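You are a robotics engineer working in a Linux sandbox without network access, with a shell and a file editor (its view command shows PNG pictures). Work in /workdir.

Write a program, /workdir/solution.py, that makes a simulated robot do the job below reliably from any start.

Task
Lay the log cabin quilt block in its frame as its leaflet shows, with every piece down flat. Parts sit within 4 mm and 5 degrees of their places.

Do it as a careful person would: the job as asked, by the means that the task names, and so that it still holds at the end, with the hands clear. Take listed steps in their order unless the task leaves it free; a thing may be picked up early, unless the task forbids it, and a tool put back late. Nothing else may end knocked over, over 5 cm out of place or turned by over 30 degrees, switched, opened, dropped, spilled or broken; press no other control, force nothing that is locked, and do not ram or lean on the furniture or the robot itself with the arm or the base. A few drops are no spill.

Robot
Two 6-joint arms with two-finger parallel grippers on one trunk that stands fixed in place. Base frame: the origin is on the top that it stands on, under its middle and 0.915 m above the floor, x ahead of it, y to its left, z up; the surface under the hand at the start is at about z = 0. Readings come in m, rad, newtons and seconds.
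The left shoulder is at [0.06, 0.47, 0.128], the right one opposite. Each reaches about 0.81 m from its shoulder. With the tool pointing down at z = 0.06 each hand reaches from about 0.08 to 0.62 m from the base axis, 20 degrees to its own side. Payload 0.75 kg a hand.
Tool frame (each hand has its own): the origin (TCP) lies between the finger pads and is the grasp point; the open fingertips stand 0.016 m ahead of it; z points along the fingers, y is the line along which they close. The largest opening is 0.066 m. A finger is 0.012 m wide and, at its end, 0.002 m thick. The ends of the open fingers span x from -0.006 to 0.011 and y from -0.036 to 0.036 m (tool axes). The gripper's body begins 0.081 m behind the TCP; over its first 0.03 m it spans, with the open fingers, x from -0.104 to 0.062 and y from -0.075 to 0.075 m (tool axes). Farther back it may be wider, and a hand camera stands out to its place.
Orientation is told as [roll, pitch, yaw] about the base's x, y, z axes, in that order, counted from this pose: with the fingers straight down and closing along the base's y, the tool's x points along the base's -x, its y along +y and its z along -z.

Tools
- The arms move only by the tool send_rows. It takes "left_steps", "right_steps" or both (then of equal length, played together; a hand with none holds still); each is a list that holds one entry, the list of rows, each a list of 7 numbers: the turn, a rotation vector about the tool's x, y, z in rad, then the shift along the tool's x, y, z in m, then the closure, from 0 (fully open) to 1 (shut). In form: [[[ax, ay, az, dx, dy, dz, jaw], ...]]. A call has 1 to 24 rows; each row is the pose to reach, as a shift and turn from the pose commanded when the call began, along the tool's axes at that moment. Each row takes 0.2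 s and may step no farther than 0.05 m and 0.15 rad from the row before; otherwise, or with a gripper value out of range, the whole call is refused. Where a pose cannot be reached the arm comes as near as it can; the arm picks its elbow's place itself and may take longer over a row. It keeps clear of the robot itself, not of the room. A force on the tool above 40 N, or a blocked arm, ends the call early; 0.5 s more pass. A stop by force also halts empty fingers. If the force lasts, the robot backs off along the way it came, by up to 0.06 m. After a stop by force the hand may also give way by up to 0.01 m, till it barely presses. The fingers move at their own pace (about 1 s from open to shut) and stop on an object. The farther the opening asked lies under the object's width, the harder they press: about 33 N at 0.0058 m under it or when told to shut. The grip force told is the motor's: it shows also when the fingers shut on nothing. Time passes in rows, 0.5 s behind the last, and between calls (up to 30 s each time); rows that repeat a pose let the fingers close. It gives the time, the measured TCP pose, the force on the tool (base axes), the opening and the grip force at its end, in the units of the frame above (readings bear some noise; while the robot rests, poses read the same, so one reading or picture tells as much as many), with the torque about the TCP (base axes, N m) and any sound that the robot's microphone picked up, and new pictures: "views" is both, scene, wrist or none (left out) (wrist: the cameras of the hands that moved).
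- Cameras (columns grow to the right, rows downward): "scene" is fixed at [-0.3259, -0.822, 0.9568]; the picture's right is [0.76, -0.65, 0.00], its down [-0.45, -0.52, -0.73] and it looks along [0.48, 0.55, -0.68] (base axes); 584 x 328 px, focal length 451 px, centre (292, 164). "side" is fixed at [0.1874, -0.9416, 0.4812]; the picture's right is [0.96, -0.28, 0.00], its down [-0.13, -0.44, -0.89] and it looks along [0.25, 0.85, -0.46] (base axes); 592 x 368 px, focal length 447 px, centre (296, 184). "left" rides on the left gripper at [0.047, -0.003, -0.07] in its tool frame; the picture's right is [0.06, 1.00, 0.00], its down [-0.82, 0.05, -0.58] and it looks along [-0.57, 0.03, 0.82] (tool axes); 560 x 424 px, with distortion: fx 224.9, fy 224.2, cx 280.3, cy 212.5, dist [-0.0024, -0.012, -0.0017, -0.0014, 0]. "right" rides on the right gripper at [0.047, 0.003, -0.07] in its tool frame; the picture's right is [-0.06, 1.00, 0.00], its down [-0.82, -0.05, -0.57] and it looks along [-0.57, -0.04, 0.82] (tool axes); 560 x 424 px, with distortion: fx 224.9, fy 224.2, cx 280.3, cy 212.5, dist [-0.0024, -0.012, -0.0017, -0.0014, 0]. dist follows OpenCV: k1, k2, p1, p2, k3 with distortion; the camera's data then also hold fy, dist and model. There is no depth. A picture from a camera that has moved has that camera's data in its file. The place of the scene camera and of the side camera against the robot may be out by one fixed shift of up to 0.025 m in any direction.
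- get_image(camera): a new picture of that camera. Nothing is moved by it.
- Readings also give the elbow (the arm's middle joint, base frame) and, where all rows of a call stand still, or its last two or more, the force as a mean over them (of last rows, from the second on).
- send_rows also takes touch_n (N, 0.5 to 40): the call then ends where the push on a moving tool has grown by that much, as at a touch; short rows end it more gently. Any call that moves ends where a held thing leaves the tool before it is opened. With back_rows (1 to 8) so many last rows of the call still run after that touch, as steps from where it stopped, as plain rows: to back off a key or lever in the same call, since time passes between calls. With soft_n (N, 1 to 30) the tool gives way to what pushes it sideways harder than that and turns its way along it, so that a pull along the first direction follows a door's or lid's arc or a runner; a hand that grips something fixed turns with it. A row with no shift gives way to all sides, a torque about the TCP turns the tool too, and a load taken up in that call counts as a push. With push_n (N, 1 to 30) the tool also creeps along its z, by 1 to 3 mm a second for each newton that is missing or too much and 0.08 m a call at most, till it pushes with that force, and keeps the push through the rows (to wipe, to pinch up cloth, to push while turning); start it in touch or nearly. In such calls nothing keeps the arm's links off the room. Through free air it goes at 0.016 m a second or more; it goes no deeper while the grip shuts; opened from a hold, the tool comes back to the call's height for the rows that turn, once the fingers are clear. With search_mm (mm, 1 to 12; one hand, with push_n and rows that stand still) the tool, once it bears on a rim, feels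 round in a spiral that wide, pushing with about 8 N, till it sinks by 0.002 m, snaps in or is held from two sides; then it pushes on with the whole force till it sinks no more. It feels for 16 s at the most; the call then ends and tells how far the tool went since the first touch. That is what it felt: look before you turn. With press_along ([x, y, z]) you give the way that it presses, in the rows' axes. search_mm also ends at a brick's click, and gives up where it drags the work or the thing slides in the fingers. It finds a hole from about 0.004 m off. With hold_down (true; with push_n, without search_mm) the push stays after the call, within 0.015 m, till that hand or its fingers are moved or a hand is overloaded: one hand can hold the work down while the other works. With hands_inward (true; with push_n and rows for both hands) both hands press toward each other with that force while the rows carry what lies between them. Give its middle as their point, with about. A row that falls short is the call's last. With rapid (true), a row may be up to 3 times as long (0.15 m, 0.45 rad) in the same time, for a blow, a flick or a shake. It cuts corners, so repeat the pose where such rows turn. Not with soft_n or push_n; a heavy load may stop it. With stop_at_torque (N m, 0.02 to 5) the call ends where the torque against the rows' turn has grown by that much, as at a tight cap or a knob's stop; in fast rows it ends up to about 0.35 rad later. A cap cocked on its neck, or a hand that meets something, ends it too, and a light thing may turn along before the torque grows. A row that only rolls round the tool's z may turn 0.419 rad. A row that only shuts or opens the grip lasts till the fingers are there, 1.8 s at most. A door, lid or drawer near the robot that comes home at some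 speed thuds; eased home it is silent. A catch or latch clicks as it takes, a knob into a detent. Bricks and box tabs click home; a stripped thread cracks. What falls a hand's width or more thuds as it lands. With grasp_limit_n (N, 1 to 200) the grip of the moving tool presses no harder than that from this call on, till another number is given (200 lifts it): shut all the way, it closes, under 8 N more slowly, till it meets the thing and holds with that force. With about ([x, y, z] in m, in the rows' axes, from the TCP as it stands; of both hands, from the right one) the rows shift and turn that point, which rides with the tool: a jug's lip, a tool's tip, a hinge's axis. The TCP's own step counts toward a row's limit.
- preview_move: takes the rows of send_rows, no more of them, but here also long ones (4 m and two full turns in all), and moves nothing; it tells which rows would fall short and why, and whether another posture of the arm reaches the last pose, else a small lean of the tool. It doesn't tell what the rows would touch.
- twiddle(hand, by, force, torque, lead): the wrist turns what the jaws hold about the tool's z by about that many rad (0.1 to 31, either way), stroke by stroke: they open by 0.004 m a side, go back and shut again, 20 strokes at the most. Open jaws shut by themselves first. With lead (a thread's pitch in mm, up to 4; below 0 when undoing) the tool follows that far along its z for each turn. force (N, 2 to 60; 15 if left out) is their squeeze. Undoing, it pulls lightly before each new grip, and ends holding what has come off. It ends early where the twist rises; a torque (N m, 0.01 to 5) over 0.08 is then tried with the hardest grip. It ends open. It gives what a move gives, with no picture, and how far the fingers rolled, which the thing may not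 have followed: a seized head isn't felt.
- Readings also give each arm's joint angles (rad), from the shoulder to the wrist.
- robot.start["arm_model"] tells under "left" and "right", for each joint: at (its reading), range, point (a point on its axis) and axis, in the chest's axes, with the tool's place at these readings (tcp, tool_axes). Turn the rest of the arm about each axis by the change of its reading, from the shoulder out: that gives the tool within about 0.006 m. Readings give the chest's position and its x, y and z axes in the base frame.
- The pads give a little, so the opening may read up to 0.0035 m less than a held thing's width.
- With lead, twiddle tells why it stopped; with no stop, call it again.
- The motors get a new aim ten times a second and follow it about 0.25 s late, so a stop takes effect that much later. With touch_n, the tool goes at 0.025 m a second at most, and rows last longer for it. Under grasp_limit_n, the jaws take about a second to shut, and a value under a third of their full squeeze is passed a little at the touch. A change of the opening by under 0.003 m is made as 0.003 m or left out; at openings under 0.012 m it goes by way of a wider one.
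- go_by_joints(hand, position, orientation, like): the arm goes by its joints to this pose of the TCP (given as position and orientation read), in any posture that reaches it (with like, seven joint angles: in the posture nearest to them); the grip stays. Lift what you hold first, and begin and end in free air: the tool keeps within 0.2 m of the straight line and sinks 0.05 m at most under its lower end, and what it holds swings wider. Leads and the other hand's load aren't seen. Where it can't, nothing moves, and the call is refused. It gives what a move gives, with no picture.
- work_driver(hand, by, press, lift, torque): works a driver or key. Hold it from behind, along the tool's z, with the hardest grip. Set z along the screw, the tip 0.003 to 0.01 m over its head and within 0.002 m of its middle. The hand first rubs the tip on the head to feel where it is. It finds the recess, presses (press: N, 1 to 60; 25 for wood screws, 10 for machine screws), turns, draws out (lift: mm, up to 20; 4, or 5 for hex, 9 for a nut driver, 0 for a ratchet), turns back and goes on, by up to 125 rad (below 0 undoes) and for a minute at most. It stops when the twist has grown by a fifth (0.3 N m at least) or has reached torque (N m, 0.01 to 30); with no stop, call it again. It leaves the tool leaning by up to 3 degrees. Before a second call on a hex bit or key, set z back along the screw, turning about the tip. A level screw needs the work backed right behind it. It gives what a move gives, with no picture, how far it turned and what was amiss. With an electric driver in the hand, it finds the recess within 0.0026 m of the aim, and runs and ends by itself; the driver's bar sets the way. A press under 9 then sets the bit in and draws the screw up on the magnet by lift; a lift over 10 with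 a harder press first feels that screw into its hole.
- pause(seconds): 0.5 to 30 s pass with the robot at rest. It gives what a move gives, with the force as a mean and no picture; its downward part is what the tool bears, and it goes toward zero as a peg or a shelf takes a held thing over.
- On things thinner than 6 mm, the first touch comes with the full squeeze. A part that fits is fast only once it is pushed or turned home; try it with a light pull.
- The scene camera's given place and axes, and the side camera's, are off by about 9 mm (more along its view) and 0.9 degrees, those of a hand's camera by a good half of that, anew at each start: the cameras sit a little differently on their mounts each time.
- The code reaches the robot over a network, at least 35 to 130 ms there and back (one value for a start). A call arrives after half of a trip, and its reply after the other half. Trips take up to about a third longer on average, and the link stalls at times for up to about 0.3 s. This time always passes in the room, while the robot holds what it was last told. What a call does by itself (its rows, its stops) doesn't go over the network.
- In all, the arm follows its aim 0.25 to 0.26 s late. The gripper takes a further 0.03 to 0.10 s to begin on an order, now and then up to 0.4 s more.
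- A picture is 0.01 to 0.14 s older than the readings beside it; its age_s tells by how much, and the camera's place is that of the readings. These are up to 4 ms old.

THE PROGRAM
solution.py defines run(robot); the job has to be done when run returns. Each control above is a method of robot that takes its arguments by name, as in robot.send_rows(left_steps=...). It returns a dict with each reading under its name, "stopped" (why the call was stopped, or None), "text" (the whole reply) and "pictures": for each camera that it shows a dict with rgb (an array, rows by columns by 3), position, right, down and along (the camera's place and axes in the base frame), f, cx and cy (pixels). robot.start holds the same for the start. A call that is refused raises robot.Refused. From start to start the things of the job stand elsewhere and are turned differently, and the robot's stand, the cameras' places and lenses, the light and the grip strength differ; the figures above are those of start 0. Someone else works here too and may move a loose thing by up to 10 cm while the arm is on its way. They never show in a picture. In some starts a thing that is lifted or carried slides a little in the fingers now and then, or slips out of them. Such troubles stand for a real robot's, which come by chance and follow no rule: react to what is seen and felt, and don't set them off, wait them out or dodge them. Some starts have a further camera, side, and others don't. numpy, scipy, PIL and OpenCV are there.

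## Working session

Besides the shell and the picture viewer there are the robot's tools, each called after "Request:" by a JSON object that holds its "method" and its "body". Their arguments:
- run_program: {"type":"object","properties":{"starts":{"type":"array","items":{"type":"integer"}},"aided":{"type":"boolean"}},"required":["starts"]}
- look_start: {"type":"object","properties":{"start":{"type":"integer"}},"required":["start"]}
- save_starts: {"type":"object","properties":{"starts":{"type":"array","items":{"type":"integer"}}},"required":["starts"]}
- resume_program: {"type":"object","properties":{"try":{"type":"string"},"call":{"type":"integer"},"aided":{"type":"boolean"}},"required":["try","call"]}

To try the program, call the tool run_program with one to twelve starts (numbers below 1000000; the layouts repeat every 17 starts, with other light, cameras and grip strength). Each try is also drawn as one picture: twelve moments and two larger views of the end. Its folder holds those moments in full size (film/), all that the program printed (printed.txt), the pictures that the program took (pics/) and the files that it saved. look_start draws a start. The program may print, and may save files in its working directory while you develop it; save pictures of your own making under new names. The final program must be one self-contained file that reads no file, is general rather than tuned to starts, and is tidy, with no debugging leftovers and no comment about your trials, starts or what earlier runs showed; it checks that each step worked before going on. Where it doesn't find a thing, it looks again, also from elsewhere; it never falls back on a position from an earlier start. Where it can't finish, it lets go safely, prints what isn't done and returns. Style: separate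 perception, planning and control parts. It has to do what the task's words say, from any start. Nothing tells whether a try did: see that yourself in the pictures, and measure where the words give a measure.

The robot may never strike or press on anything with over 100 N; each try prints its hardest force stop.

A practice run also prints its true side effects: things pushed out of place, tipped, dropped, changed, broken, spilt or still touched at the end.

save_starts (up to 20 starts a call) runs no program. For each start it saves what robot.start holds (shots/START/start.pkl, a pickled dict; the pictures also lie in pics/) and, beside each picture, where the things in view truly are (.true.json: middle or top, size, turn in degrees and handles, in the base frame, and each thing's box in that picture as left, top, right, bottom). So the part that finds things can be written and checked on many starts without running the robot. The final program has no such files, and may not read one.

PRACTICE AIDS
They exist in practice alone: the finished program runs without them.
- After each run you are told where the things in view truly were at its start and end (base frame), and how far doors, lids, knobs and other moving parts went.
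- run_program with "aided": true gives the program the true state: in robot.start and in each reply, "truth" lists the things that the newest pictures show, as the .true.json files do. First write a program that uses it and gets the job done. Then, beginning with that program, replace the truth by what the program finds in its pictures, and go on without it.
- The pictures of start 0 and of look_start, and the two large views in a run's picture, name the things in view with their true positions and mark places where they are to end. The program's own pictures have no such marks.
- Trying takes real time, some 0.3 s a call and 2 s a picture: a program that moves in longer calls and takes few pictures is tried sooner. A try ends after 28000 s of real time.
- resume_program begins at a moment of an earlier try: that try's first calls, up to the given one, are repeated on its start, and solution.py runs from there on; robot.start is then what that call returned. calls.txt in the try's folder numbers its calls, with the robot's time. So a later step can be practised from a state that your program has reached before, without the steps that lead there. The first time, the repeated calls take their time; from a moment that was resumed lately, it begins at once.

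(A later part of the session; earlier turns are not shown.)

```bash
cd /workdir && cat src/3_scene.py src/4_control.py
```

```text
class HandCamera:
    """Turns the robot's replies into pictures, once it knows how it sits on the hand."""

    def __init__(self, start, calibration):
        self.calibration, self.side = calibration, calibration.chain.side
        data = start['pictures'][self.side]
        axes = Rotation.from_matrix(np.c_[data['right'], data['down'], data['along']]).as_matrix()
        self.mount = inv(read_tool(start, self.side) @ Calibration.PADS) @ pose(data['position'], axes)
        self.white = table_white(data['rgb'])

    def picture(self, reply):
        picture = Picture(reply['pictures'][self.side], self.white, self.calibration,
                          self.calibration.chain.angles_in(reply), self.mount)
        picture.hide_fingers(reply[self.side + '_opening'])
        return picture

    def calibrate(self, replies):
        whites = [table_white(reply['pictures'][self.side]['rgb']) for reply in replies]
        self.white = np.median([self.white] + whites, axis=0)
        views = [(self.picture(reply), reply[self.side + '_opening']) for reply in replies]
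        mount, share = calibrate_mount(views, self.mount)
        if share > 0.7:
            self.mount = mount
        return share > 0.7


class TopView:
    """What a picture shows, laid out as seen from straight above, for matching outlines."""

    def __init__(self, picture, step):
        self.picture, self.step = picture, step
        eye, ahead = picture.camera[:3, 3], picture.camera[:3, 2]
        axis = self._axis(max(0.3, 1.1 * eye[2]))
        self.grid = eye[:2] + eye[2] * ahead[:2] + np.dstack(np.meshgrid(axis, axis, indexing='ij'))

    def _axis(self, radius):
        return np.arange(-(radius // self.step), radius // self.step + 1) * self.step

    def layer(self, image, height):
        return sample(image, self.picture.project(np.dstack([self.grid, np.full(self.grid.shape[:2], height)])))

    def matches(self, terms, radius, period, count):
        """The best (score, position, yaw) in the work area for a sum of terms (layer, stencil(x, y), weight)."""
        x, y = np.meshgrid(self._axis(radius), self._axis(radius), indexing='ij')
        yaws = np.arange(-period / 2, period / 2, 5 * DEG)
        scores = np.zeros((len(yaws),) + self.grid.shape[:2], np.float32)
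        for score, cos, sin in zip(scores, np.cos(yaws), np.sin(yaws)):
            for layer, stencil, weight in terms:
                kernel = np.float32(stencil(abs(cos * x + sin * y), abs(cos * y - sin * x)))
                score += cv2.filter2D(layer, -1, weight * kernel / kernel.sum(), borderType=cv2.BORDER_CONSTANT)
        ahead, aside = np.moveaxis(self.grid, 2, 0)
        best = scores.max(0) * (WORK_DEPTH[0] < ahead) * (ahead < WORK_DEPTH[1]) * (abs(aside) < WORK_WIDTH)
        peaks = np.argwhere((best == cv2.dilate(best, np.ones((9, 9)))) & (best > 0.25))
        return [(best[row, column], self.grid[row, column], yaws[scores[:, row, column].argmax()])
                for row, column in sorted(peaks, key=lambda peak: -best[tuple(peak)])[:count]]


def frame_candidates(picture):
    """Poses at which a square of dark rim shows, the camera being a little higher or lower."""
    def band(inner, outer):
        return lambda x, y: (inner <= np.maximum(x, y)) & (np.maximum(x, y) < outer)

    view, eye, found = TopView(picture, 4 * MM), picture.camera[:3, 3], []
    for scale in (0.93, 1, 1.07):
        rim, wood = (view.layer(picture.likeness(material) * picture.clear, eye[2] - scale * (eye[2] - RIM_TOP))
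                     for material in ('rim', 'wood'))
        terms = [(rim, band(OPENING, OUTSIDE), 1), (rim, band(OUTSIDE + 6 * MM, OUTSIDE + 20 * MM), -0.5),
                 (rim, band(OPENING - 20 * MM, OPENING - 6 * MM), -0.5), (wood, band(0, OPENING), 0.3)]
        found += [(score, level((*eye[:2] + (position - eye[:2]) / scale, 0), yaw))
                  for score, position, yaw in view.matches(terms, 0.19, np.pi / 2, 1)]
    return [placement for _, placement in sorted(found, key=lambda match: -match[0])]


def piece_candidates(picture, piece, base, bodies):
    """Poses at which the piece's colour fills its outline, if it lies at the height base.  A pale piece
    also stands out by being lighter than what is around it."""
    unexplained = picture.clear.copy()
    for body in bodies:
        if body.boxes[0].material == piece.colour:
            blank(unexplained, picture.outline(body), 3)
    if (picture.likeness(piece.colour) * unexplained).sum() < 80:
        return []
    view = TopView(picture, 3 * MM)
    length, width, height = piece.size
    levels = (base + 0.2 * height, base + height)
    clear = np.minimum(*(view.layer(unexplained, z) for z in levels))
    filled = np.minimum(*(view.layer(picture.likeness(piece.colour), z) for z in levels)) * clear

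    def inside(x, y, margin=0.0):
        return (x < length / 2 + margin) & (y < width / 2 + margin)

    lightness = 2 * (piece.colour in PALE) * view.layer(picture.lightness * unexplained, base + height)
    around = filled + 0.3 * (1 - clear) + lightness
    terms = [(1.5 * filled - 0.5 * clear + lightness, inside, 1),
             (around, lambda x, y: inside(x, y, 12 * MM) & (y > width / 2 + 3 * MM), -0.5),
             (around, lambda x, y: inside(x, y, 12 * MM) & (x > length / 2 + 3 * MM) & (y < width / 2), -0.5)]
    return [level((*position, base + height / 2), yaw)
            for _, position, yaw in view.matches(terms, length / 2 + 25 * MM, np.pi, 5)]


class Scene:
    """Where the frame and the pieces are.  Each picture refines that and the arms' calibration."""

    NEARBY = 0.08       # how far a calibration's remainder holds

    def __init__(self, calibrations):
        self.frame = Frame()
        self.pieces = [Piece(entry) for entry in PATTERN]
        self.held = None
        self.belief = Belief([*calibrations, self.frame, *self.pieces])
        for calibration in calibrations:
            self.belief.loosen({calibration: np.diag(Calibration.SPREAD)})
        self._viewpoints = {}

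    def bodies(self):
        return [body for body in [self.frame] + self.pieces if body.pose is not None and body is not self.held]

    def on_frame(self):
        return [body for body in self.bodies() if body.on_frame]

    def unsettle(self, body, own):
        self.belief.unsettle(body, own, self.on_frame() if body is self.frame else ())

    def put(self, piece, placement, own, witness):
        """Notes the piece at a new pose, which a picture or an arm tells within a spread."""
        self.belief.put(piece, placement, own, witness)
        piece.on_frame = self.by_frame(placement, within=0)

    def by_frame(self, placement, within=45 * MM):
        return (self.frame.pose is not None and
                abs(apply(inv(self.frame.pose), placement[:3, 3])[:2]).max() < OUTSIDE + within)

    def forget_around(self, tool):
        for piece in self.pieces:
            if piece in self.bodies() and not piece.on_frame and norm(difference(piece.pose, tool)[:2]) < 0.2:
                piece.lose()

    def enter(self, picture):
        """Lets the calibration's remainder fade with the way from that camera's last picture."""
        calibration = picture.calibration
        step = difference(picture.tool, self._viewpoints.get(calibration, picture.tool))
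        self._viewpoints[calibration] = picture.tool
        kept = np.ones(Calibration.UNKNOWNS)
        kept[Calibration.REMAINDER] = 0.95 * np.exp(-(norm(step[:3]) + 0.1 * norm(step[3:])) / self.NEARBY)
        calibration.estimate = calibration.estimate * kept
        self.belief.fade(calibration, kept)
        self.belief.loosen({calibration: np.diag(np.sqrt(1 - kept ** 2) * Calibration.SPREAD)})
        picture.place()

    def follow_frame(self, picture, *unsettled, anew=False):
        """Aligns the frame and what rests on it, but for the unsettled pieces, with the picture.
        Tells whether they are there: anew the picture has to prove that, else only not to gainsay it."""
        group = [body for body in self.on_frame() if body not in unsettled]
        fit = Fit(self.belief, picture, self.bodies(), group).search(*group).refine()
        support = fit.support(*group)
        length, share = (500, 0.75) if anew else (120, 0.5)
        confirmed = support.length > length and support.edges > max(share, 1.15 - support.colour)
        return fit.conclude(confirmed) or (support.length < 180 and not anew)

    def _fit_alone(self, picture, piece, guess, own):
        """Aligns the piece's edges with the picture, leaving all else as it is."""
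        bodies = [body for body in self.bodies() if body is not piece] + [piece]
        return Fit(Belief([piece]).put(piece, guess, own), picture, bodies, [piece]).search(piece).refine()

    def _follow_print(self, picture, piece):
        """Aligns the piece by its print, if that shows near by, and then by its edges."""
        placement = piece.print.locate(picture, piece.pose) if piece.print else None
        if placement is not None:
            self._fit_alone(picture, piece, placement, piece.freedom(0.6, 0.4, 0.8, 1.2))
        return placement is not None

    def follow_piece(self, picture, piece):
        """Aligns the piece with the picture, and tells whether it is about where it was."""
        if self._follow_print(picture, piece):
            self.put(piece, piece.pose, piece.freedom(0.5, 0.3, 0.7, 0.7), picture)
            return True
        fit = Fit(self.belief, picture, self.bodies(), [piece]).search(piece).refine()
        return fit.conclude(fit.support(piece).confirms(ends=1, share=0.6))

    def follow_held(self, picture, grip):
        """The held piece's pose in the tool frame, or None if it is not about where grip says.  If no end
        shows in a second grip either, that is put down to the light, not to a slide."""
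        piece = self.held
        piece.pose = picture.tool @ grip
        if not self._follow_print(picture, piece):
            fit = self._fit_alone(picture, piece, piece.pose, piece.freedom(1, 0.7, 2, 2))
            if not fit.support(piece).confirms(ends=0 if piece.retaken else 1, share=0.6):
                piece.retaken = True
                return None
        picture.hide_piece(piece)
        return inv(picture.tool) @ piece.pose

    def _on_top(self, picture, piece, image):
        """The image's mean over as much of the piece's top as is in view; 0 if that is next to nothing."""
        pixels = picture.project(apply(piece.pose, (np.mgrid[-0.4:0.4:9j, -0.3:0.3:3j, 0.5:1].reshape(3, -1).T
                                                    * piece.size)))
        bodies = self.bodies()
        mine = faces_seen(picture, bodies, pixels) == face_label(bodies.index(piece), piece.colour, 2, 1)
        pixels = pixels[mine & (sample(picture.clear, pixels) > 0.99)]
        return sample(image, pixels).mean() if len(pixels) > 3 else 0

    def shows(self, picture, piece):
        return self._on_top(picture, piece, picture.likeness(piece.colour)) > 0.4

    def highest(self):
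        return max([RIM_TOP] + [apply(piece.pose, piece.points())[:, 2].max()
                                for piece in self.bodies() if piece is not self.frame])

    def clearance(self, points, but, traces=True):
        """How far the points keep from the table, from the bodies and from where lost pieces were last."""
        places = {piece: piece.trace for piece in self.pieces if traces and piece.pose is None}
        places.update({body: body.pose for body in self.bodies()})
        return min([points[:, 2].min()] +
                   [(abs(apply(inv(place), points) - box.centre) - box.half).max(1).min()
                    for body, place in places.items() if body is not but and place is not None for box in body.boxes])

    def clutter(self, picture, points):
        """The share of the points at which the picture shows a piece's colour, but the model no piece."""
        pixels = picture.project(points)
        free = (faces_seen(picture, self.bodies(), pixels) < 0) * sample(picture.clear * picture.tinted, pixels)
        colours = {piece.colour for piece in self.pieces if not piece.laid}
        return np.mean(free * np.max([sample(picture.likeness(colour), pixels) for colour in colours], axis=0))

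    def find_frame(self, picture):
        """Looks for the frame all over the picture; what rests on it goes along."""
        frame = self.frame
        before = {body: body.pose for body in self.on_frame()}
        last = before.get(frame, pose())
        for candidate in frame_candidates(picture):
            frame.pose = level(candidate[:3, 3], yaw_of(last) + wrap(yaw_of(candidate) - yaw_of(last), np.pi / 2))
            for body in before:
                body.pose = frame.pose @ inv(last) @ before[body]
            self.unsettle(frame, spread(8, 0, 0, 3))
            if self.follow_frame(picture, anew=True):
                return True
        frame.pose = None
        for body in before:
            body.pose = before[body]
        return False

    def _candidates(self, picture, piece, base, glimpse):
        """Level poses at the height base where the piece may be; if it has been glimpsed, only near there.
        On a piece of its own colour it yields no candidate, so where it fell is one."""
        found, hint = piece_candidates(picture, piece, base, self.bodies()), glimpse
        if glimpse is not None:
            found = [each for each in found if norm(difference(each, glimpse)[:2]) < 40 * MM + piece.size[0] / 5]
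        elif base > RIM_TOP:
            hint = piece.trace
        return found + ([] if hint is None else [level((*hint[:2, 3], base + piece.size[2] / 2), yaw_of(hint))])

    def _could_rest(self, piece):
        """It neither runs through another body nor floats."""
        points = apply(piece.pose, piece.points(25, 5))
        return (self.clearance(points, but=piece, traces=False) > -4 * MM
                and self.clearance(points, but=piece) < TRAY_LIP + 4 * MM)

    def _wooden(self, picture, piece):
        """The frame's floor looks like cream in the shade, but the face that is up is not in the shade."""
        return piece.colour == 'cream' and self._on_top(picture, piece, picture.tinted) > 0.75

    def _find(self, picture, piece, glimpse, turns, bases, own, ends, share):
        """Notes the piece at the best confirmed pose and gives its merit, 0 if there is none.  The fits begin
        at the candidates for the heights in bases; turns tells per posture how it may be turned there."""
        fits = []
        piece.print = None
        for posture in turns:
            piece.pose, piece.posture = None, posture
            candidates = [each for base in bases for each in self._candidates(picture, piece, base, glimpse)]
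            for candidate, change in product(candidates, turns[posture]):
                piece.posture = posture
                support = self._fit_alone(picture, piece, candidate @ change, own).support(piece)
                piece.name_faces()
                if support.confirms(ends, share) and self._could_rest(piece) and not self._wooden(picture, piece):
                    leaning = abs(np.sin(2 * tilt_of(piece.pose)))
                    fits.append((support.merit - 0.05 * leaning, piece.pose, piece.posture))
        merit, piece.pose, piece.posture = max(fits, key=itemgetter(0), default=(0, None, FLAT))
        if fits:
            self.put(piece, piece.pose, own / 2, picture)
        return merit

    def find_on_tray(self, picture, piece, ends, glimpse=None):
        """Looks for the piece, lying flat on a tray."""
        own = piece.freedom(6, 5, 6, 0)
        return self._find(picture, piece, glimpse, {FLAT: [pose()]}, [TRAY_FLOOR], own, ends, share=0.8)

    def find_missing(self, picture):
        """Looks for all that are missing.  What may be a part of a missing longer log is only a trace."""
        missing = set()
        for piece in self.pieces:
            if piece.pose is None:
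                if piece.tumbles or not self.find_on_tray(picture, piece, ends=2):
                    missing.add(piece.colour)
                elif piece.colour in missing:
                    piece.lose()

    def find_anyhow(self, picture, piece, ends, share, glimpse=None):
        """Looks for the piece, leaning or on any face.  A log that is about as high as wide would be taken
        for lying on its side too easily, so that is tried only once its top is known."""
        length, width, height = piece.shape
        steps = range(8) if piece.tumbles or abs(width - height) > 3 * MM else (0, 1, -1)
        rolls = [spin(x=step * np.pi / 8) for step in steps]
        if length == width:                         # it may stand on a corner in its seat
            turns = {FLAT: [spin(z=yaw * DEG) @ spin(y=pitch * DEG) @ roll
                            for yaw, pitch, roll in product((0, 90), (0, 25, -25), rolls)]}
        else:
            pitch = np.arcsin(35 * MM / length)     # one end rests on other pieces
            turns = {FLAT: rolls + [spin(y=sign * pitch) @ roll for sign in (1, -1) for roll in rolls[::4]]}
            if length < 4 * width:
                turns[ON_END] = [spin(z=step * np.pi / 4) for step in range(4)]
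        bases = np.array([5, 18, 31, 44]) * MM
        return self._find(picture, piece, glimpse, turns, bases, spread(5, 6, 9, 4), ends, share)

    def mistaken(self, picture, piece):
        """Whether a missing piece of the same colour fits clearly better there; that one is then noted instead."""
        merit = Fit(Belief([piece]), picture, self.bodies(), [piece]).support(piece).merit
        placement, piece.pose = piece.pose, None
        for twin in self.pieces:
            if twin.colour == piece.colour and twin.pose is None and twin is not piece:
                if (self.find_on_tray(picture, twin, ends=2, glimpse=placement) > merit + 0.08
                        and norm(difference(twin.pose, placement)[:2]) < 20 * MM):
                    return True
                twin.pose = None
        piece.pose = placement
        return False

    def find_closely(self, picture, piece, glimpse):
        """Looks for the piece in a picture from just above where it was glimpsed."""
        for find in (self.find_on_tray, partial(self.find_anyhow, share=0.8)):
            found = find(picture, piece, ends=1, glimpse=glimpse)
            if found and (self.mistaken(picture, piece) or self.recognise(picture, piece)):
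                return

    def recognise(self, picture, piece):
        """Gets to know the face of the piece that is up, and tells whether that is its top."""
        if piece.tumbles:
            upright = piece.pose @ shift(z=(piece.size[2] - piece.shape[2]) / 2)
            for yaw in np.arange(0, 2 * np.pi, piece.top.period):
                placement = piece.top.locate(picture, upright @ spin(z=yaw))
                if placement is not None:
                    piece.pose, piece.print, piece.posture, piece.tumbles = placement, piece.top, FLAT, 0
                    break
        piece.print = piece.print or Print(picture, piece)
        if not piece.tumbles and piece.posture == FLAT:
            piece.top = piece.print
        return not piece.tumbles


# ======================================================================================
# Control
# ======================================================================================

class Arm:
    """Moves one hand to true poses.

    Each soft joint only moves once its command leads it by enough to overcome weight and
    friction, so the rows carry that lead.  The last row of a move leads by the weight alone, so
    that the joints do not creep on.
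    """

    WIDEST = 0.066
    FAST, SLOW, GENTLE = 28 * MM, 12 * MM, 3 * MM       # mean way per row
    TURN_PER_METRE = 3.2                                # a row's turn per way

    def __init__(self, robot, side):
        self.robot, self.side = robot, side
        self.chain = Chain(robot.start, side)
        self.calibration = Calibration(self.chain)
        self.reply = robot.start
        self.command = None                 # the pose last sent; unknown at first and after a stop
        self.closure = 0.0
        self.learnt = np.zeros((2, 6))      # additions to the leads, backward and forward
        self._misses = np.zeros((2, 6))     # how far the joints fell short in the last move, likewise

    @property
    def angles(self):
        return self.chain.angles_in(self.reply)

    @property
    def tool(self):
        return self.calibration.tool(self.angles)

    @property
    def opening(self):
        return self.reply[self.side + '_opening']

    def _command_for(self, angles, directions):
        """The pose to send for these angles, the joints moving backward (-1), forward (1) or not."""
        reach = norm((self.chain.forward(angles)[0][:3, 3] - self.chain.shoulder)[:2])
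        backward, forward = self.learnt + 1e-3 * np.array([[-3, -1.5 - 87 * reach, -13, -2.5, -4, -3],
                                                           [3, 9.5 - 29 * reach, 0.5, 2.5, 5, 3]])
        return self.chain.forward(angles + (backward + forward + directions * (forward - backward)) / 2)[0]

    def _path(self, goals, pace):
        """Poses a row apart, easing into and out of each goal."""
        path = [self.tool]
        for goal in goals:
            first = path[-1]
            step = difference(goal, first)
            rows = int(np.ceil(max(norm(step[:3]), norm(step[3:]) / self.TURN_PER_METRE) / pace)) + 1
            path += [displaced(first, step * (1 - np.cos(np.pi * row / rows)) / 2) for row in range(1, rows + 1)]
        return path[1:]

    def _follow(self, goals, pace):
        angles = [self.angles]
        for tool in self._path(goals, pace):
            angles.append(self.calibration.angles_for(tool, angles[-1]))
        changes = np.diff(angles, axis=0)
        directions = np.sign(changes) * (abs(changes) > 1e-4)
        commands = [self._command_for(*row) for row in zip(angles, np.vstack([directions[0], directions]))]
        self._send(commands + [commands[-1], self._command_for(angles[-1], 0)])
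        self._misses = (angles[-1] - self.angles) * (directions[-1] == np.c_[[-1, 1]])

    def _send(self, commands):
        poses = [self.command]
        for command in commands:
            first = poses[-1]
            step = difference(command, first)
            parts = int(max(norm(step[:3]) / 0.049, norm(step[3:]) / 0.147)) + 1
            poses += [displaced(first, step * (part + 1) / parts) for part in range(parts)]
        for batch in np.array_split(poses[1:], np.ceil((len(poses) - 1) / 24)):
            self._rows([[*turn_of(step), *step[:3, 3]] for step in inv(self.command) @ batch])
            self.command = batch[-1]

    def _rows(self, rows):
        rows = [[*map(float, row), self.closure] for row in rows]
        self._call(self.robot.send_rows, views='none', **{self.side + '_steps': [rows]})

    def _call(self, control, **arguments):
        try:
            self.reply = control(**arguments)
            trouble = self.reply['stopped'] or ('out of reach' if 'out of reach' in self.reply['text'] else None)
        except self.robot.Refused as refusal:
            trouble = refusal
        if trouble:
            self.command = None
            raise (OutOfReach if trouble == 'out of reach' else Mishap)(f'the {self.side} arm stopped: {trouble}')

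    def move(self, *goals, pace=FAST, within=None):
        """Goes through the poses; in free air, within tells how near to settle at the last."""
        self._follow(goals, pace)
        if within:
            self.settle(goals[-1], within)

    def settle(self, goal, within):
        """Corrects the last move, which has to have ended in free air, and learns from its miss."""
        for _ in range(4):
            self.learnt = np.clip(self.learnt + 0.15 * self._misses, -6e-3, 6e-3)
            miss = difference(goal, self.tool)
            if max(abs(miss[:3]).max(), 0.1 * abs(miss[3:]).max()) < within:
                break
            self._follow([goal], self.GENTLE)

    def regain(self, rise, yaws):
        """Rises to free air and levels the hand by the joints, within a range of yaws.  After that
        the command is known."""
        if rise > 10 * MM:
            self.command = self._command_for(self.angles, 0)
            self._follow([self.chain.drawn_in(shift(z=rise) @ self.tool)], self.SLOW)
        reading = read_tool(self.reply, self.side)
        yaw = float(np.clip(yaw_of(reading @ FINGERS_DOWN), *yaws))
        goal = self.chain.drawn_in(level(reading[:3, 3] + (0, 0, 10 * MM), yaw) @ FINGERS_DOWN)
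        self._call(self.robot.go_by_joints, hand=self.side, position=goal[:3, 3].tolist(),
                   orientation=[0.0, 0.0, yaw], like=list(self.reply[self.side + '_joint angles']))
        self.command = goal

    def set_fingers(self, opening, wait=True):
        """Sets the opening at once, or else during the next move."""
        self.closure = float(np.clip(1 - opening / self.WIDEST, 0, 1))
        if wait:
            self._rows([np.zeros(6)])

    def photograph(self):
        """The last readings together with a new picture."""
        return {**self.reply, 'pictures': self.robot.get_image(camera=self.side)['pictures']}
```

```bash
cd /workdir && sed -n 1,330p src/5_planning.py
```

```text
# ======================================================================================
# Planning
# ======================================================================================

CLEAR_HEIGHT = 62 * MM      # what travels stays above this at least
FARTHEST_GRIP = 0.40        # farther ahead the hand would meet what stands behind the work
NEAREST_VIEW = 0.155        # nearer, the hand's camera would meet the robot
NEAREST_LEAN = 0.28         # nearer, a hand that leans outward folds its arm up
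SHALLOW_GRIP = 5.4 * MM     # so deep the fingers reach down a log beside a wall
STEEPEST_GRIP = 25 * DEG    # a hand that leans more would meet the piece's neighbours
LOOKOUTS = ((0.17, 0.05), (0.28, 0.06), (0.16, 0.22), (0.29, 0.22), (0.32, 0.4), (0.19, 0.42))     # ahead, aside
ATTEMPTS = 12               # per step


class Unfinished(Exception):
    """The job cannot be completed."""


class FrameLost(Mishap):
    """The frame has to be looked for from higher up."""


class BadGrip(Mishap):
    """The held piece has to be put down and taken anew."""


def flip_toward(aim, yaw, period):
    """The turn by whole periods that brings the yaw nearest to the aim."""
    return spin(z=period * np.round((aim - yaw) / period))


# The middle's offset along the seat, the wider gap to the outer wall, the angle to that wall, the
# height of the higher end's underside, and how far that lies above the other's.
Misfit = namedtuple('Misfit', 'along gap skew height slant')


class Seat:
    """Where a piece lies once all before it are pushed outward, and the walls around it.

    Its x points to the end that goes in first, the one with the higher wall; side tells which way
    along its y the outer wall is, and is 0 for the hearth.
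    """

    def __init__(self, piece, walls):
        """walls maps (axis, sign) to the distance and top of the free space's wall; it is updated."""
        self.size = length, width, height = piece.size
        self.period = piece.period
        along = int(abs(piece.place[0, 0]) < 0.5)
        across, side = 1 - along, int(np.sign(piece.place[1 - along, 3]))
        end = max((1, -1), key=lambda sign: walls[along, sign][1])
        self.first_wall, self.last_wall = walls[along, end][1], walls[along, -end][1]
        self.outer_wall = walls[across, side or 1][1]
        self.slack = walls[along, 1][0] + walls[along, -1][0] - length
        centre = np.array([(walls[axis, 1][0] - walls[axis, -1][0]) / 2 for axis in (0, 1)])
        if side:
            centre[across] = side * (walls[across, side][0] - width / 2)
            walls[across, side] = (walls[across, side][0] - width, FLOOR + height)
        self.pose = level((*centre, 0), along * np.pi / 2 + (end < 0) * np.pi)
        self.side = side * np.sign(self.pose[across, 1])

    def at(self, along, outward, first_end, last_end):
        """A pose in the frame's axes: off the seat's middle, its ends' undersides at these heights."""
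        return (self.pose @ shift(along, outward * self.side, (first_end + last_end) / 2)
                @ spin(y=np.arcsin((last_end - first_end) / self.size[0])) @ shift(z=self.size[2] / 2))

    def lowest(self, depth):
        """How low the piece's underside can go before fingers that hold it so deep meet the wall."""
        return max(FLOOR + 1 * MM, self.outer_wall + 2.2 * MM + depth - self.size[2])

    def way_in(self, lowest):
        """The poses that lead from above the seat to between its walls, and last down to the lowest.

        A log dips one end in, well clear of the walls, and slides up to that end's wall; that
        brings the other end clear, so it can go down level.  The hearth goes straight down.
        """
        within = max(lowest, self.last_wall - 5 * MM)
        if not self.side:
            return [self.at(0, 0, height, height) for height in (self.first_wall + 3 * MM, within, lowest)]
        first, last = self.first_wall - 4.5 * MM, self.last_wall + 3.5 * MM
        back, ahead, inward = self.slack / 2 - 4.5 * MM, 3 * MM - self.slack / 2, -4 * MM
        return [self.at(back, inward, first + 9.5 * MM, last + 9.5 * MM), self.at(back, inward, first, last),
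                self.at(ahead, inward, first, last), self.at(ahead, inward, within, within),
                self.at(ahead, inward, lowest, lowest)]

    def misfit(self, placement):
        """How a piece at a pose in the frame's axes is off the seat."""
        placement = inv(self.pose) @ placement
        placement = placement @ flip_toward(0, yaw_of(placement), self.period)
        ends = apply(placement, np.array([(1, 0, -1), (-1, 0, -1)]) * self.size / 2)
        gaps = -ends[:, 1] * self.side if self.side else abs(ends[:, 1])
        return Misfit(abs(ends[:, 0].mean()), gaps.max(), abs(yaw_of(placement)), ends[:, 2].max(), np.ptp(ends[:, 2]))

    def holds(self, placement):
        """Whether a piece at that pose in the frame's axes is laid."""
        misfit = self.misfit(placement)
        return (misfit.height < FLOOR + 3 * MM and misfit.along < self.slack / 2 + 1.5 * MM
                and misfit.gap < (1.5 if self.side else 3) * MM and misfit.skew < 4 * DEG)


Grasp = namedtuple('Grasp', 'merit room tool opening depth')


def finger_room(opening):
    """Points that fill the lower part of both fingers, in the tool frame."""
    up, along, out, side = np.meshgrid(np.arange(0, 41, 5) * MM, (0, 0.5, 1), (0, 0.5, 1), (1, -1))
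    return np.stack([-4.75 * MM - 0.37 * up + along * (9.5 * MM + 0.57 * up),
                     side * (opening / 2 + out * (3.1 * MM + 0.43 * up)), FINGERTIP - up], -1).reshape(-1, 3)


def hold_along(piece, placement):
    """Where along its x the piece is best taken: at its middle, unless that is too far ahead."""
    return np.clip(min(0, FARTHEST_GRIP - placement[0, 3]) * placement[0, 0], -piece.size[0] / 4, piece.size[0] / 4)


def grasp_for(scene, chain, piece, pictures, way=(0, 0, 0)):
    """The grasp, for the piece shifted by a way, that is as deep, as near the middle and as wide open as
    the neighbours allow, both the known ones and those that only the pictures show.  It leans with the
    piece as far as the arm can."""
    length, width, height = piece.size
    flip = flip_toward(yaw_of(pictures[-1].tool @ FINGERS_DOWN), yaw_of(piece.pose), piece.period)
    placement = shift(*way) @ piece.pose @ flip
    best = hold_along(piece, placement)
    others = [along for along in np.linspace(-0.35, 0.35, 11) * (length - 10 * MM)
              if apply(placement, (along, 0, 0))[0] < FARTHEST_GRIP]
    for steepest in np.linspace(STEEPEST_GRIP, 0, 6):
        righting = turn(unit(np.cross(placement[2, :3], (0, 0, -1))) * max(0, tilt_of(placement) - steepest))
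        if chain.reaches(placement @ pose(rotation=righting) @ shift(z=height / 2 + 30 * MM) @ FINGERS_DOWN):
            break
    depths, plays = (min(11 * MM, 0.6 * height), 6 * MM), (8 * MM, 5 * MM, 3 * MM)
    if piece.snags:         # something unknown, such as a tray's lip, is close by
        depths, plays = [SHALLOW_GRIP], [3.5 * MM]
    options = []
    for along, depth, play in product([best] + others, depths, plays):
        tool = placement @ pose((along, 0, 0), righting) @ shift(z=height / 2 + FINGERTIP - depth) @ FINGERS_DOWN
        opening = min(width + 2 * play, Arm.WIDEST)
        fingers = apply(tool, finger_room(opening))
        room = min(scene.clearance(fingers, but=piece), 2.5 * MM)
        doubt = max(scene.clutter(picture, fingers) for picture in pictures)
        merit = 10 * room + depth + play - 0.2 * abs(along - best) - ramp(doubt, 0.03, 0.12) * 40 * MM
        options.append(Grasp(merit, room, tool, opening, depth))
    return max(options, key=itemgetter(0))


def drag_for(scene, chain, piece, picture):
    """The way by which to drag the piece, if the fingers have no room beside it; else None.  Where it is
    not known what is in their way, that leads toward the frame, next time from it, and past it if need be."""
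    too_low = piece.pose[2, 3] + piece.size[2] / 2 < TRAY_LIP + 3.5 * MM     # to be taken above a tray's lip
    stuck = piece.snags >= (1 if too_low else 2)
    here = grasp_for(scene, chain, piece, [picture])
    if here.room > -1 * MM and not stuck:
        return None
    lengthways, sideways = unit(here.tool[:3, :2].T * (1, 1, 0))
    sideways *= np.copysign(1, sideways @ difference(scene.frame.pose, piece.pose)[:3]) * (1 if piece.snags % 2 else -1)
    steps = product(range(-160, 161, 40), [10]) if stuck else product([0], (12, 8, 4, -4, -8, -12))
    options = []
    for along, across in np.array(list(steps)) * MM:
        way = along * lengthways + across * sideways
        if not along or NEAREST_VIEW < piece.pose[0, 3] + way[0] < FARTHEST_GRIP - 30 * MM:
            lifted = apply(piece.pose, piece.points(25)) + way + (0, 0, piece.size[2] / 2)
            crowding = min(scene.clearance(lifted, but=piece), 0)
            merit = grasp_for(scene, chain, piece, [picture], way).merit
            options.append((merit + 3 * crowding + 0.2 * across - 0.1 * abs(along), way))
    merit, way = max(options, key=itemgetter(0))
    return way if stuck or merit > here.merit + 10 * MM else None


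class Hand:
    """An arm with its camera."""

    def __init__(self, robot, side):
        self.arm = Arm(robot, side)
        self.camera = HandCamera(robot.start, self.arm.calibration)
        self.outward = 1 if side == 'left' else -1
        self.easy_yaw = -30 * DEG * self.outward
        self.home = self.station(0.2, 0.22) if side == 'left' else self.station(0.24, 0.37)
        self.parked = False

    def station(self, ahead, aside, height=0.3):
        return self.arm.chain.drawn_in(shift(ahead, aside * self.outward, height) @ FINGERS_DOWN)

    def easiest(self, piece, placement, grip=FINGERS_DOWN):
        """The turn of the piece into itself that spares the wrist, for a pose and a grip."""
        return flip_toward(self.easy_yaw, yaw_of(placement @ inv(grip) @ FINGERS_DOWN), piece.period)

    def reaches(self, piece, placement):
        """Whether it can carry the piece to above that pose."""
        return self.arm.chain.reaches(shift(*placement[:2, 3], CLEAR_HEIGHT + piece.size[2] + 8 * MM) @ FINGERS_DOWN)


class Job:
    JOLT = spread(0.8, 0, 0, 0.4)       # how far the loose frame slides at a touch

    def __init__(self, robot):
        self.left, self.right = self.hands = Hand(robot, 'left'), Hand(robot, 'right')
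        self.scene = Scene([hand.arm.calibration for hand in self.hands])
        walls = {(axis, sign): (OPENING, RIM_TOP) for axis in (0, 1) for sign in (1, -1)}
        self.seats = {piece: Seat(piece, walls) for piece in self.scene.pieces}
        self.active = self.right    # the hand that moved last
        self.holder = None          # the hand that holds scene.held
        self.grip = None            # that piece's pose in its tool frame
        self.origin = None          # where it was taken from
        self.flip = None            # and which way round it is to be put down

    # ---- getting about ----

    def rise(self, hand, tool):
        """How far the hand has to rise from a pose to pass over the work with what it holds."""
        lowest = tool[2, 3] - FINGERTIP - 10 * MM
        if hand is self.holder:
            lowest = apply(tool @ self.grip, self.scene.held.points())[:, 2].min()
        return max(0, max(CLEAR_HEIGHT, self.scene.highest() + 7 * MM) - lowest)

    def aloft(self, hand, tool):
        return hand.arm.chain.drawn_in(shift(z=self.rise(hand, tool)) @ tool)

    def travel(self, hand, goal):
        """Goes up, over and down to the goal, the other hand having made way."""
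        for other in self.hands:
            if other is not hand:
                self.park(other)
        self.active, hand.parked = hand, False
        self._fly(hand, goal)

    def _fly(self, hand, goal):
        low = [tool for tool in (hand.arm.tool, goal) if self.rise(hand, tool) > 4 * MM]
        hand.arm.move(*(self.aloft(hand, tool) for tool in low), goal)

    def park(self, hand):
        if not hand.parked:
            self._fly(hand, hand.home)
            hand.parked = True

    # ---- looking ----

    def picture(self, hand):
        """A new picture.  If the hand holds a piece, it also tells how the piece sits."""
        picture = hand.camera.picture(hand.arm.photograph())
        self.scene.enter(picture)
        if hand is self.holder:
            self.check_hold()
            grip = self.scene.follow_held(picture, self.grip)
            if grip is None:
                raise BadGrip(f'the {self.scene.held.name} is not seen in the fingers')
            self.grip = grip
        return picture

    def see_frame(self, picture, *unsettled):
        scene = self.scene
        if not scene.follow_frame(picture, *unsettled):
            scene.unsettle(scene.frame, spread(5, 0, 0, 2))
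            if not scene.follow_frame(picture, *unsettled, anew=True):
                raise FrameLost('the frame is not where it was')

    def see_piece(self, hand, piece, own):
        """Looks at a piece that may have shifted by a spread.  Gives the picture."""
        scene, picture = self.scene, self.picture(hand)
        if scene.by_frame(piece.pose):
            self.see_frame(picture, piece)
        scene.unsettle(piece, own)
        if not scene.follow_piece(picture, piece) or (piece.top is None and scene.mistaken(picture, piece)):
            piece.lose()
            raise Mishap(f'the {piece.name} is not where it was')
        scene.recognise(picture, piece)
        return picture

    def find_frame(self, hand):
        for ahead, aside in ((0.19, 0.05), (0.28, 0.12), (0.19, 0.22), (0.3, 0.3)):
            self.travel(hand, hand.station(ahead, aside, 0.25))
            if self.scene.find_frame(self.picture(hand)):
                return
        raise Unfinished('the frame is not to be found')

    def calibrate(self, hand):
        for aside in (0.05, 0.2, 0.3):
            hand.arm.set_fingers(25 * MM, wait=False)
            self.travel(hand, hand.station(0.19, aside, 0.25))
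            narrow = hand.arm.photograph()
            hand.arm.set_fingers(Arm.WIDEST)
            if hand.camera.calibrate([narrow, hand.arm.photograph()]):
                return
        raise Unfinished(f'the {hand.arm.side} camera does not show the fingers')

    def survey(self, hand):
        """Gets to know the hand's camera, the frame and the pieces on the hand's own tray."""
        self.calibrate(hand)
        self.find_frame(hand)
        self.park(hand)
        self.scene.find_missing(self.picture(hand))

    def hover(self, hand, piece, placement):
        """Goes to where all of the piece shows, if it lies at that pose."""
        length, _, height = piece.size
        over = level(placement[:3, 3], yaw_of(placement @ hand.easiest(piece, placement)))
        view = over @ shift(-max(0, length / 2 - 25 * MM), 0, height / 2 + 66 * MM) @ FINGERS_DOWN
        self.travel(hand, self.aloft(hand, shift(x=min(0, FARTHEST_GRIP - view[0, 3])) @ view))

    def spot(self, hand, piece):
        """Whether the piece shows from where the hand is; what is doubtful gets a closer look."""
        scene, picture = self.scene, self.picture(hand)
        scene.find_missing(picture)
        if piece.pose is None and scene.find_anyhow(picture, piece, ends=0, share=0.6):
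            glimpse, piece.pose = piece.pose, None
            if hand.reaches(piece, glimpse):
                self.hover(hand, piece, glimpse)
                picture = self.picture(hand)
                if scene.by_frame(glimpse):
                    self.see_frame(picture)
                scene.find_closely(picture, piece, glimpse)
        return piece.pose is not None

    def search(self, piece):
        """Looks over the table, first where the piece was last, until it is found."""
        near = [hand for hand in self.hands if piece.trace is not None and hand.reaches(piece, piece.trace)]
        for hand in sorted(self.hands, key=lambda hand: (hand not in near, hand is not self.active)):
            stations = [hand.home] + [hand.station(*place, 0.22) for place in LOOKOUTS]
            if hand in near:
                ahead, aside = piece.trace[:2, 3] * (1, hand.outward)
                stations.insert(0, hand.station(np.clip(ahead - 0.03, 0.16, 0.34), aside, 0.18))
            for station in stations:
                hand.arm.set_fingers(Arm.WIDEST, wait=False)
                self.travel(hand, station)
                if self.spot(hand, piece):
                    return
        raise Unfinished(f'the {piece.name} is not to be found')

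    # ---- taking and putting ----

    def seat_of(self, piece):
```

```bash
cd /workdir && sed -n 330,660p src/5_planning.py
```

```text
    def seat_of(self, piece):
        return self.scene.frame.pose @ self.seats[piece].pose

    def free_place(self, hand, piece):
        """The outermost place on the hand's tray that is known to be free, if there is one."""
        places = [each.footing for each in self.scene.pieces
                  if each.footing is not None and (each.laid or each is piece) and hand.reaches(piece, each.footing)]
        return max(places, key=lambda place: place[1, 3] * hand.outward, default=None)

    def can_go_on(self, hand, piece):
        """Whether the hand gets to where the piece goes next, and not far across, where it is unsteady."""
        if piece.overturned:
            return self.free_place(hand, piece) is not None
        seat = self.seat_of(piece)
        return hand.reaches(piece, seat) and seat[1, 3] * hand.outward > -0.05

    def hand_for(self, piece):
        able = [hand for hand in (self.right, self.left) if hand.reaches(piece, piece.pose)]
        if not able:
            raise Unfinished(f'the {piece.name} is out of reach')
        return max(able, key=lambda hand: self.can_go_on(hand, piece))

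    def look_over(self, hand, piece):
        hand.arm.set_fingers(piece.size[1] + 16 * MM, wait=False)
        self.hover(hand, piece, piece.pose)
        return self.see_piece(hand, piece, piece.freedom(2, 2, 0.5, 0))

    def drag(self, hand, piece, way):
        """Presses the shut fingers on the piece and drags it by a way, and by as much more as the arm yields."""
        arm = hand.arm
        top = apply(piece.pose, (hold_along(piece, piece.pose), 0, piece.size[2] / 2))
        touching = level(top - way / 3, yaw_of(arm.tool @ FINGERS_DOWN)) @ shift(z=FINGERTIP) @ FINGERS_DOWN
        pressing = shift(z=-4 * MM) @ touching
        arm.set_fingers(0)
        arm.move(shift(z=10 * MM) @ touching, within=1.5 * MM)
        arm.move(pressing, shift(*way + 3 * MM * unit(way)) @ pressing, pace=Arm.GENTLE)
        arm.move(shift(z=10 * MM) @ arm.tool, pace=Arm.GENTLE)
        piece.pose = shift(*way) @ piece.pose
        self.scene.unsettle(piece, piece.freedom(2, 4, 0, 0))
        if self.scene.by_frame(piece.pose):
            self.scene.unsettle(self.scene.frame, 3 * self.JOLT)

    def reach_down(self, hand, piece, grasp):
        """Lowers the open fingers around the piece."""
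        arm = hand.arm
        if abs(arm.opening - grasp.opening) > 3 * MM:
            arm.set_fingers(grasp.opening)
        arm.move(grasp.tool @ shift(z=-grasp.depth - 4 * MM), pace=Arm.SLOW)
        if self.scene.by_frame(piece.pose):
            self.scene.unsettle(self.scene.frame, self.JOLT / 2)
        arm.move(grasp.tool, pace=Arm.GENTLE)
        if difference(arm.tool, grasp.tool)[2] > 3.5 * MM:
            raise Mishap(f'the fingers do not get down beside the {piece.name}')
        arm.settle(grasp.tool, within=1 * MM)

    def pick(self, hand, piece):
        arm, scene = hand.arm, self.scene
        picture = self.look_over(hand, piece)
        way = drag_for(scene, arm.chain, piece, picture)
        if way is not None:
            self.drag(hand, piece, way)
            picture = self.look_over(hand, piece)
        grasp = grasp_for(scene, arm.chain, piece, [picture])
        arm.move(grasp.tool @ shift(z=-grasp.depth - 10 * MM))
        closer = self.see_piece(hand, piece, piece.freedom(0.5, 0.5, 0, 0))
        grasp = grasp_for(scene, arm.chain, piece, [picture, closer])
        self.origin = piece.pose
        if piece.footing is None:
            yaw = wrap(yaw_of(piece.pose), piece.period)
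            piece.footing = level(piece.pose[:3, 3] - (0, 0, piece.size[2] / 2), yaw)
        piece.snags += 1
        self.reach_down(hand, piece, grasp)
        self.take(hand, piece)
        piece.snags = 0
        arm.move(self.aloft(hand, arm.tool), pace=Arm.SLOW)
        self.check_hold()

    def take(self, hand, piece):
        """Shuts the fingers on the piece, which brings it into their middle and square to them."""
        grip = inv(hand.arm.tool) @ piece.pose
        side = grip[:3, abs(grip[1, :2]).argmax()]
        self.grip = displaced(grip, np.r_[0, -grip[1, 3], 0, np.cross(side, (0, np.sign(side[1]), 0))])
        self.holder, self.scene.held = hand, piece
        piece.on_frame = False
        hand.arm.set_fingers(piece.size[1] - 7 * MM)
        self.check_hold()

    def holds(self):
        return -4.5 * MM < self.holder.arm.opening - self.scene.held.size[1] < 2 * MM

    def check_hold(self):
        if not self.holds():
            raise Mishap(f'the {self.scene.held.name} is not in the fingers')

    def let_go(self, base, play=6 * MM):
        """Opens the fingers, so that the piece settles on the height base."""
        arm, piece = self.holder.arm, self.scene.held
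        placement = arm.tool @ self.grip
        self.scene.put(piece, level((*placement[:2, 3], base + piece.size[2] / 2), yaw_of(placement)),
                       piece.freedom(1.5, 1.5, 0, 0), arm)
        self.holder = self.scene.held = None
        arm.set_fingers(piece.size[1] + 2 * play)

    def give_up_hold(self, play):
        """Opens the fingers a little, not knowing where the piece will be found."""
        arm, piece = self.holder.arm, self.scene.held
        piece.pose = arm.tool @ self.grip
        piece.lose()
        self.holder = self.scene.held = None
        arm.set_fingers(arm.opening + 2 * play)

    def standing(self):
        """The held piece's pose over a place, the way round that it is held."""
        piece = self.scene.held
        return shift(z=piece.size[2] / 2) @ flip_toward(0, yaw_of(inv(self.grip) @ FINGERS_DOWN), piece.period)

    def set_down(self):
        """Puts the held piece on a free place, or else back to where it was taken from."""
        hand, piece = self.holder, self.scene.held
        place = self.free_place(hand, piece)
        rest = self.origin if place is None else place @ self.standing()
        tool = shift(z=1 * MM) @ rest @ inv(self.grip)
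        self.travel(hand, self.aloft(hand, tool))
        hand.arm.move(tool, pace=Arm.SLOW)
        self.let_go(rest[2, 3] - piece.size[2] / 2)

    def tool_for(self, placement):
        """The tool's pose that brings the held piece to a pose in the frame's axes."""
        return self.scene.frame.pose @ placement @ self.flip @ inv(self.grip)

    def line_up(self, hand, placement, within):
        """Brings the held piece from behind, where the frame shows best, to a pose above it."""
        self.flip = hand.easiest(self.scene.held, self.scene.frame.pose @ placement, self.grip)
        tool = self.tool_for(placement)
        behind = tool @ shift(x=60 * MM)
        behind[0, 3] = max(behind[0, 3], min(tool[0, 3], NEAREST_VIEW))
        self.travel(hand, self.aloft(hand, behind))
        for _ in range(6):
            self.see_frame(self.picture(hand))
            miss = difference(self.tool_for(placement), hand.arm.tool)
            if max(abs(miss[:3]).max(), abs(miss[3:]).max() * self.scene.held.size[0] / 2) < within:
                return
            hand.arm.move(self.tool_for(placement), pace=Arm.SLOW, within=within * 0.6)
        raise Mishap(f'the {self.scene.held.name} does not line up')

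    def way_in(self, piece):
        seat = self.seats[piece]
        return seat.way_in(seat.lowest(piece.size[2] / 2 - apply(inv(self.grip), (0, 0, FINGERTIP))[2]))

    def held_misfit(self, hand, piece):
        """Looks how the held piece is off its seat, after it may have touched the frame."""
        self.scene.unsettle(self.scene.frame, self.JOLT)
        self.see_frame(self.picture(hand))
        return self.seats[piece].misfit(inv(self.scene.frame.pose) @ hand.arm.tool @ self.grip)

    def ease(self, hand, piece, *placements):
        """Moves the held piece gently through poses in the frame's axes.  Gives its misfit."""
        hand.arm.move(*map(self.tool_for, placements), pace=Arm.GENTLE)
        misfit = self.held_misfit(hand, piece)
        if misfit.height > self.seats[piece].misfit(placements[-1]).height + 3.5 * MM:
            raise Mishap(f'the {piece.name} does not go down')
        return misfit

    def push_out(self, hand, piece):
        """Lets the log settle, takes it by its very top, so that the fingers clear the outer wall,
        and slides it to that wall."""
        arm, seat = hand.arm, self.seats[piece]
        self.let_go(FLOOR, play=2 * MM)
        excess = FLOOR + piece.size[2] - apply(arm.tool, (0, 0, FINGERTIP))[2] - SHALLOW_GRIP
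        if abs(excess) > 1.1 * MM:
            arm.move(shift(z=excess) @ arm.tool, pace=Arm.GENTLE)
        self.take(hand, piece)
        if self.held_misfit(hand, piece).slant > (2.6 if seat.last_wall == RIM_TOP else 4.5) * MM:
            raise Mishap(f'an end of the {piece.name} is caught on the wall')
        for push in (1.5 * MM, 2 * MM, 3 * MM):
            if self.ease(hand, piece, seat.at(0, push, FLOOR, FLOOR)).gap < 0.7 * MM:
                break

    def insert(self, hand, piece):
        """Lowers the held piece into its seat and lets go."""
        is_log = bool(self.seats[piece].side)
        self.line_up(hand, self.way_in(piece)[0], (2.5 if is_log else 1.3) * MM)
        self.ease(hand, piece, *self.way_in(piece)[1:-1])
        hand.arm.move(self.tool_for(self.way_in(piece)[-1]), pace=Arm.GENTLE)
        if is_log:
            self.push_out(hand, piece)
        self.let_go(FLOOR)
        self.scene.unsettle(self.scene.frame, self.JOLT)

    def hand_on(self, hand, piece):
        """Rests the piece where both hands reach it: on the first log, or else beside the frame.  The
        second log would hardly show on the first, so it goes on the frame's floor."""
        frame, (first, second) = self.scene.frame, self.scene.pieces[:2]
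        spots = [(-45 * MM, FLOOR)] * (piece is second) + [(5 * MM, FLOOR + first.size[2])] * first.laid
        spots.append((55 * MM, 0))
        for outward, base in spots:
            rest = self.seats[first].at(0, outward, base, base) @ shift(z=(piece.size[2] - first.shape[2]) / 2)
            if all(each.reaches(piece, frame.pose @ rest) for each in self.hands):
                self.line_up(hand, shift(z=20 * MM) @ rest, 3 * MM)
                hand.arm.move(self.tool_for(shift(z=5 * MM) @ rest), self.tool_for(shift(z=0.5 * MM) @ rest),
                              pace=2 * Arm.GENTLE)
                self.let_go(base)
                self.scene.unsettle(frame, self.JOLT)
                return
        raise Unfinished(f'the {piece.name} cannot be handed on')

    def turn_over(self, hand, piece):
        """Stands the held piece on an edge and tips it outward onto its next face."""
        arm, out, (_, width, height) = hand.arm, hand.outward, piece.size
        place = self.free_place(hand, piece)
        edge = place @ shift(np.clip(NEAREST_LEAN - place[0, 3], 0, 25 * MM), -out * height / 2, -1.5 * MM)
        tipped = edge @ spin(x=-out * 50 * DEG) @ shift(y=-out * width / 2) @ self.standing()
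        self.travel(hand, self.aloft(hand, tipped @ inv(self.grip)))
        self.picture(hand)
        tool = tipped @ inv(self.grip)
        arm.move(shift(z=10 * MM) @ tool, pace=Arm.SLOW, within=1.5 * MM)
        arm.move(tool, pace=Arm.GENTLE)
        self.give_up_hold(play=1.7 * MM)
        tool = shift(*place[:3, :3] @ (0, out * 18 * MM, 3 * MM)) @ tool
        arm.move(tool, tool @ shift(z=-50 * MM), pace=2 * Arm.GENTLE)

    def seated(self, piece):
        return (piece.on_frame and not piece.overturned
                and self.seats[piece].holds(inv(self.scene.frame.pose) @ piece.pose))

    def check(self, hand, piece):
        """Looks whether the piece lies flat in its seat."""
        self.hover(hand, piece, piece.pose)
        picture = self.see_piece(hand, piece, piece.freedom(0.5, 0.5, 2, 2))
        if not self.seated(piece):
            raise Mishap(f'the {piece.name} does not sit well')
        flat = level((*piece.pose[:2, 3], FLOOR + piece.size[2] / 2), yaw_of(piece.pose))
        self.scene.put(piece, flat, piece.freedom(0.5, 0.4, 0, 0), picture)
        piece.laid = True

    # ---- the whole ----

    def lay(self, piece):
        """Takes the piece from wherever it is to its seat, by way of the other hand if need be."""
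        for _ in range(9):
            if self.holder is None:
                if piece.pose is None:
                    self.search(piece)
                if self.seated(piece):
                    return self.check(self.active, piece)
                self.pick(self.hand_for(piece), piece)
            if not self.can_go_on(self.holder, piece):
                self.hand_on(self.holder, piece)
            elif piece.overturned:
                self.turn_over(self.holder, piece)
            else:
                self.insert(self.holder, piece)
                return self.check(self.active, piece)
        raise Mishap(f'the {piece.name} does not get upright into a hand that reaches its seat')

    def recover(self, mishap):
        """Gets back to a state from which a step can begin."""
        stopped = [hand for hand in self.hands if hand.arm.command is None]
        if stopped:
            for hand in sorted(self.hands, key=lambda hand: hand not in stopped):   # a stop shifts both commands
                hand.arm.regain(self.rise(hand, hand.arm.tool), hand.easy_yaw + np.array([-90, 90]) * DEG)
        for hand in stopped:
            self.scene.forget_around(hand.arm.tool)     # what it met may not be where it was seen
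        if self.holder and not self.holds():
            self.give_up_hold(play=4 * MM)
        if self.holder and isinstance(mishap, (BadGrip, OutOfReach)):
            self.set_down()
        if isinstance(mishap, FrameLost):
            self.find_frame(self.active)

    def persist(self, step, *arguments):
        """Does a step, and does it again after each mishap."""
        mishap = None
        for _ in range(ATTEMPTS):
            try:
                self.recover(mishap)
                return step(*arguments)
            except Mishap as trouble:
                print(f'Mishap: {trouble}.')
                mishap = trouble
        raise Unfinished(mishap)

    def inspect(self):
        """Looks over the finished block until it has seen every piece in it."""
        hand, unseen = self.right, self.scene.pieces
        hand.arm.set_fingers(Arm.WIDEST, wait=False)
        for back, aside in ((0.06, 0), (0.02, 0.05), (0.02, -0.05)):
            self.travel(hand, hand.arm.chain.drawn_in(self.scene.frame.pose @ shift(-back, aside, 0.22) @ FINGERS_DOWN))
            picture = self.picture(hand)
            self.see_frame(picture)
            unseen = [piece for piece in unseen if not (self.scene.shows(picture, piece) and self.seated(piece))]
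            if not unseen:
                return
        for piece in unseen:
            piece.laid = False
        raise Unfinished('the last look does not show every piece in its seat')

    def work(self):
        for hand in (self.right, self.left):
            self.persist(self.survey, hand)
        for piece in self.scene.pieces:
            self.persist(self.lay, piece)
        self.persist(self.inspect)

    def leave(self):
        if self.holder:
            self.set_down()
        for hand in self.hands:
            self.park(hand)


def run(robot):
    job = Job(robot)
    try:
        job.work()
        print('The quilt block is laid.')
    except Unfinished as reason:
        missing = ', '.join(piece.name for piece in job.scene.pieces if not piece.laid)
        print(f'Not done, as {reason}.  Not laid: {missing or "nothing"}.')
    try:
        job.persist(job.leave)
    except Unfinished as reason:
        print(f'The hands are not clear, as {reason}.')
```

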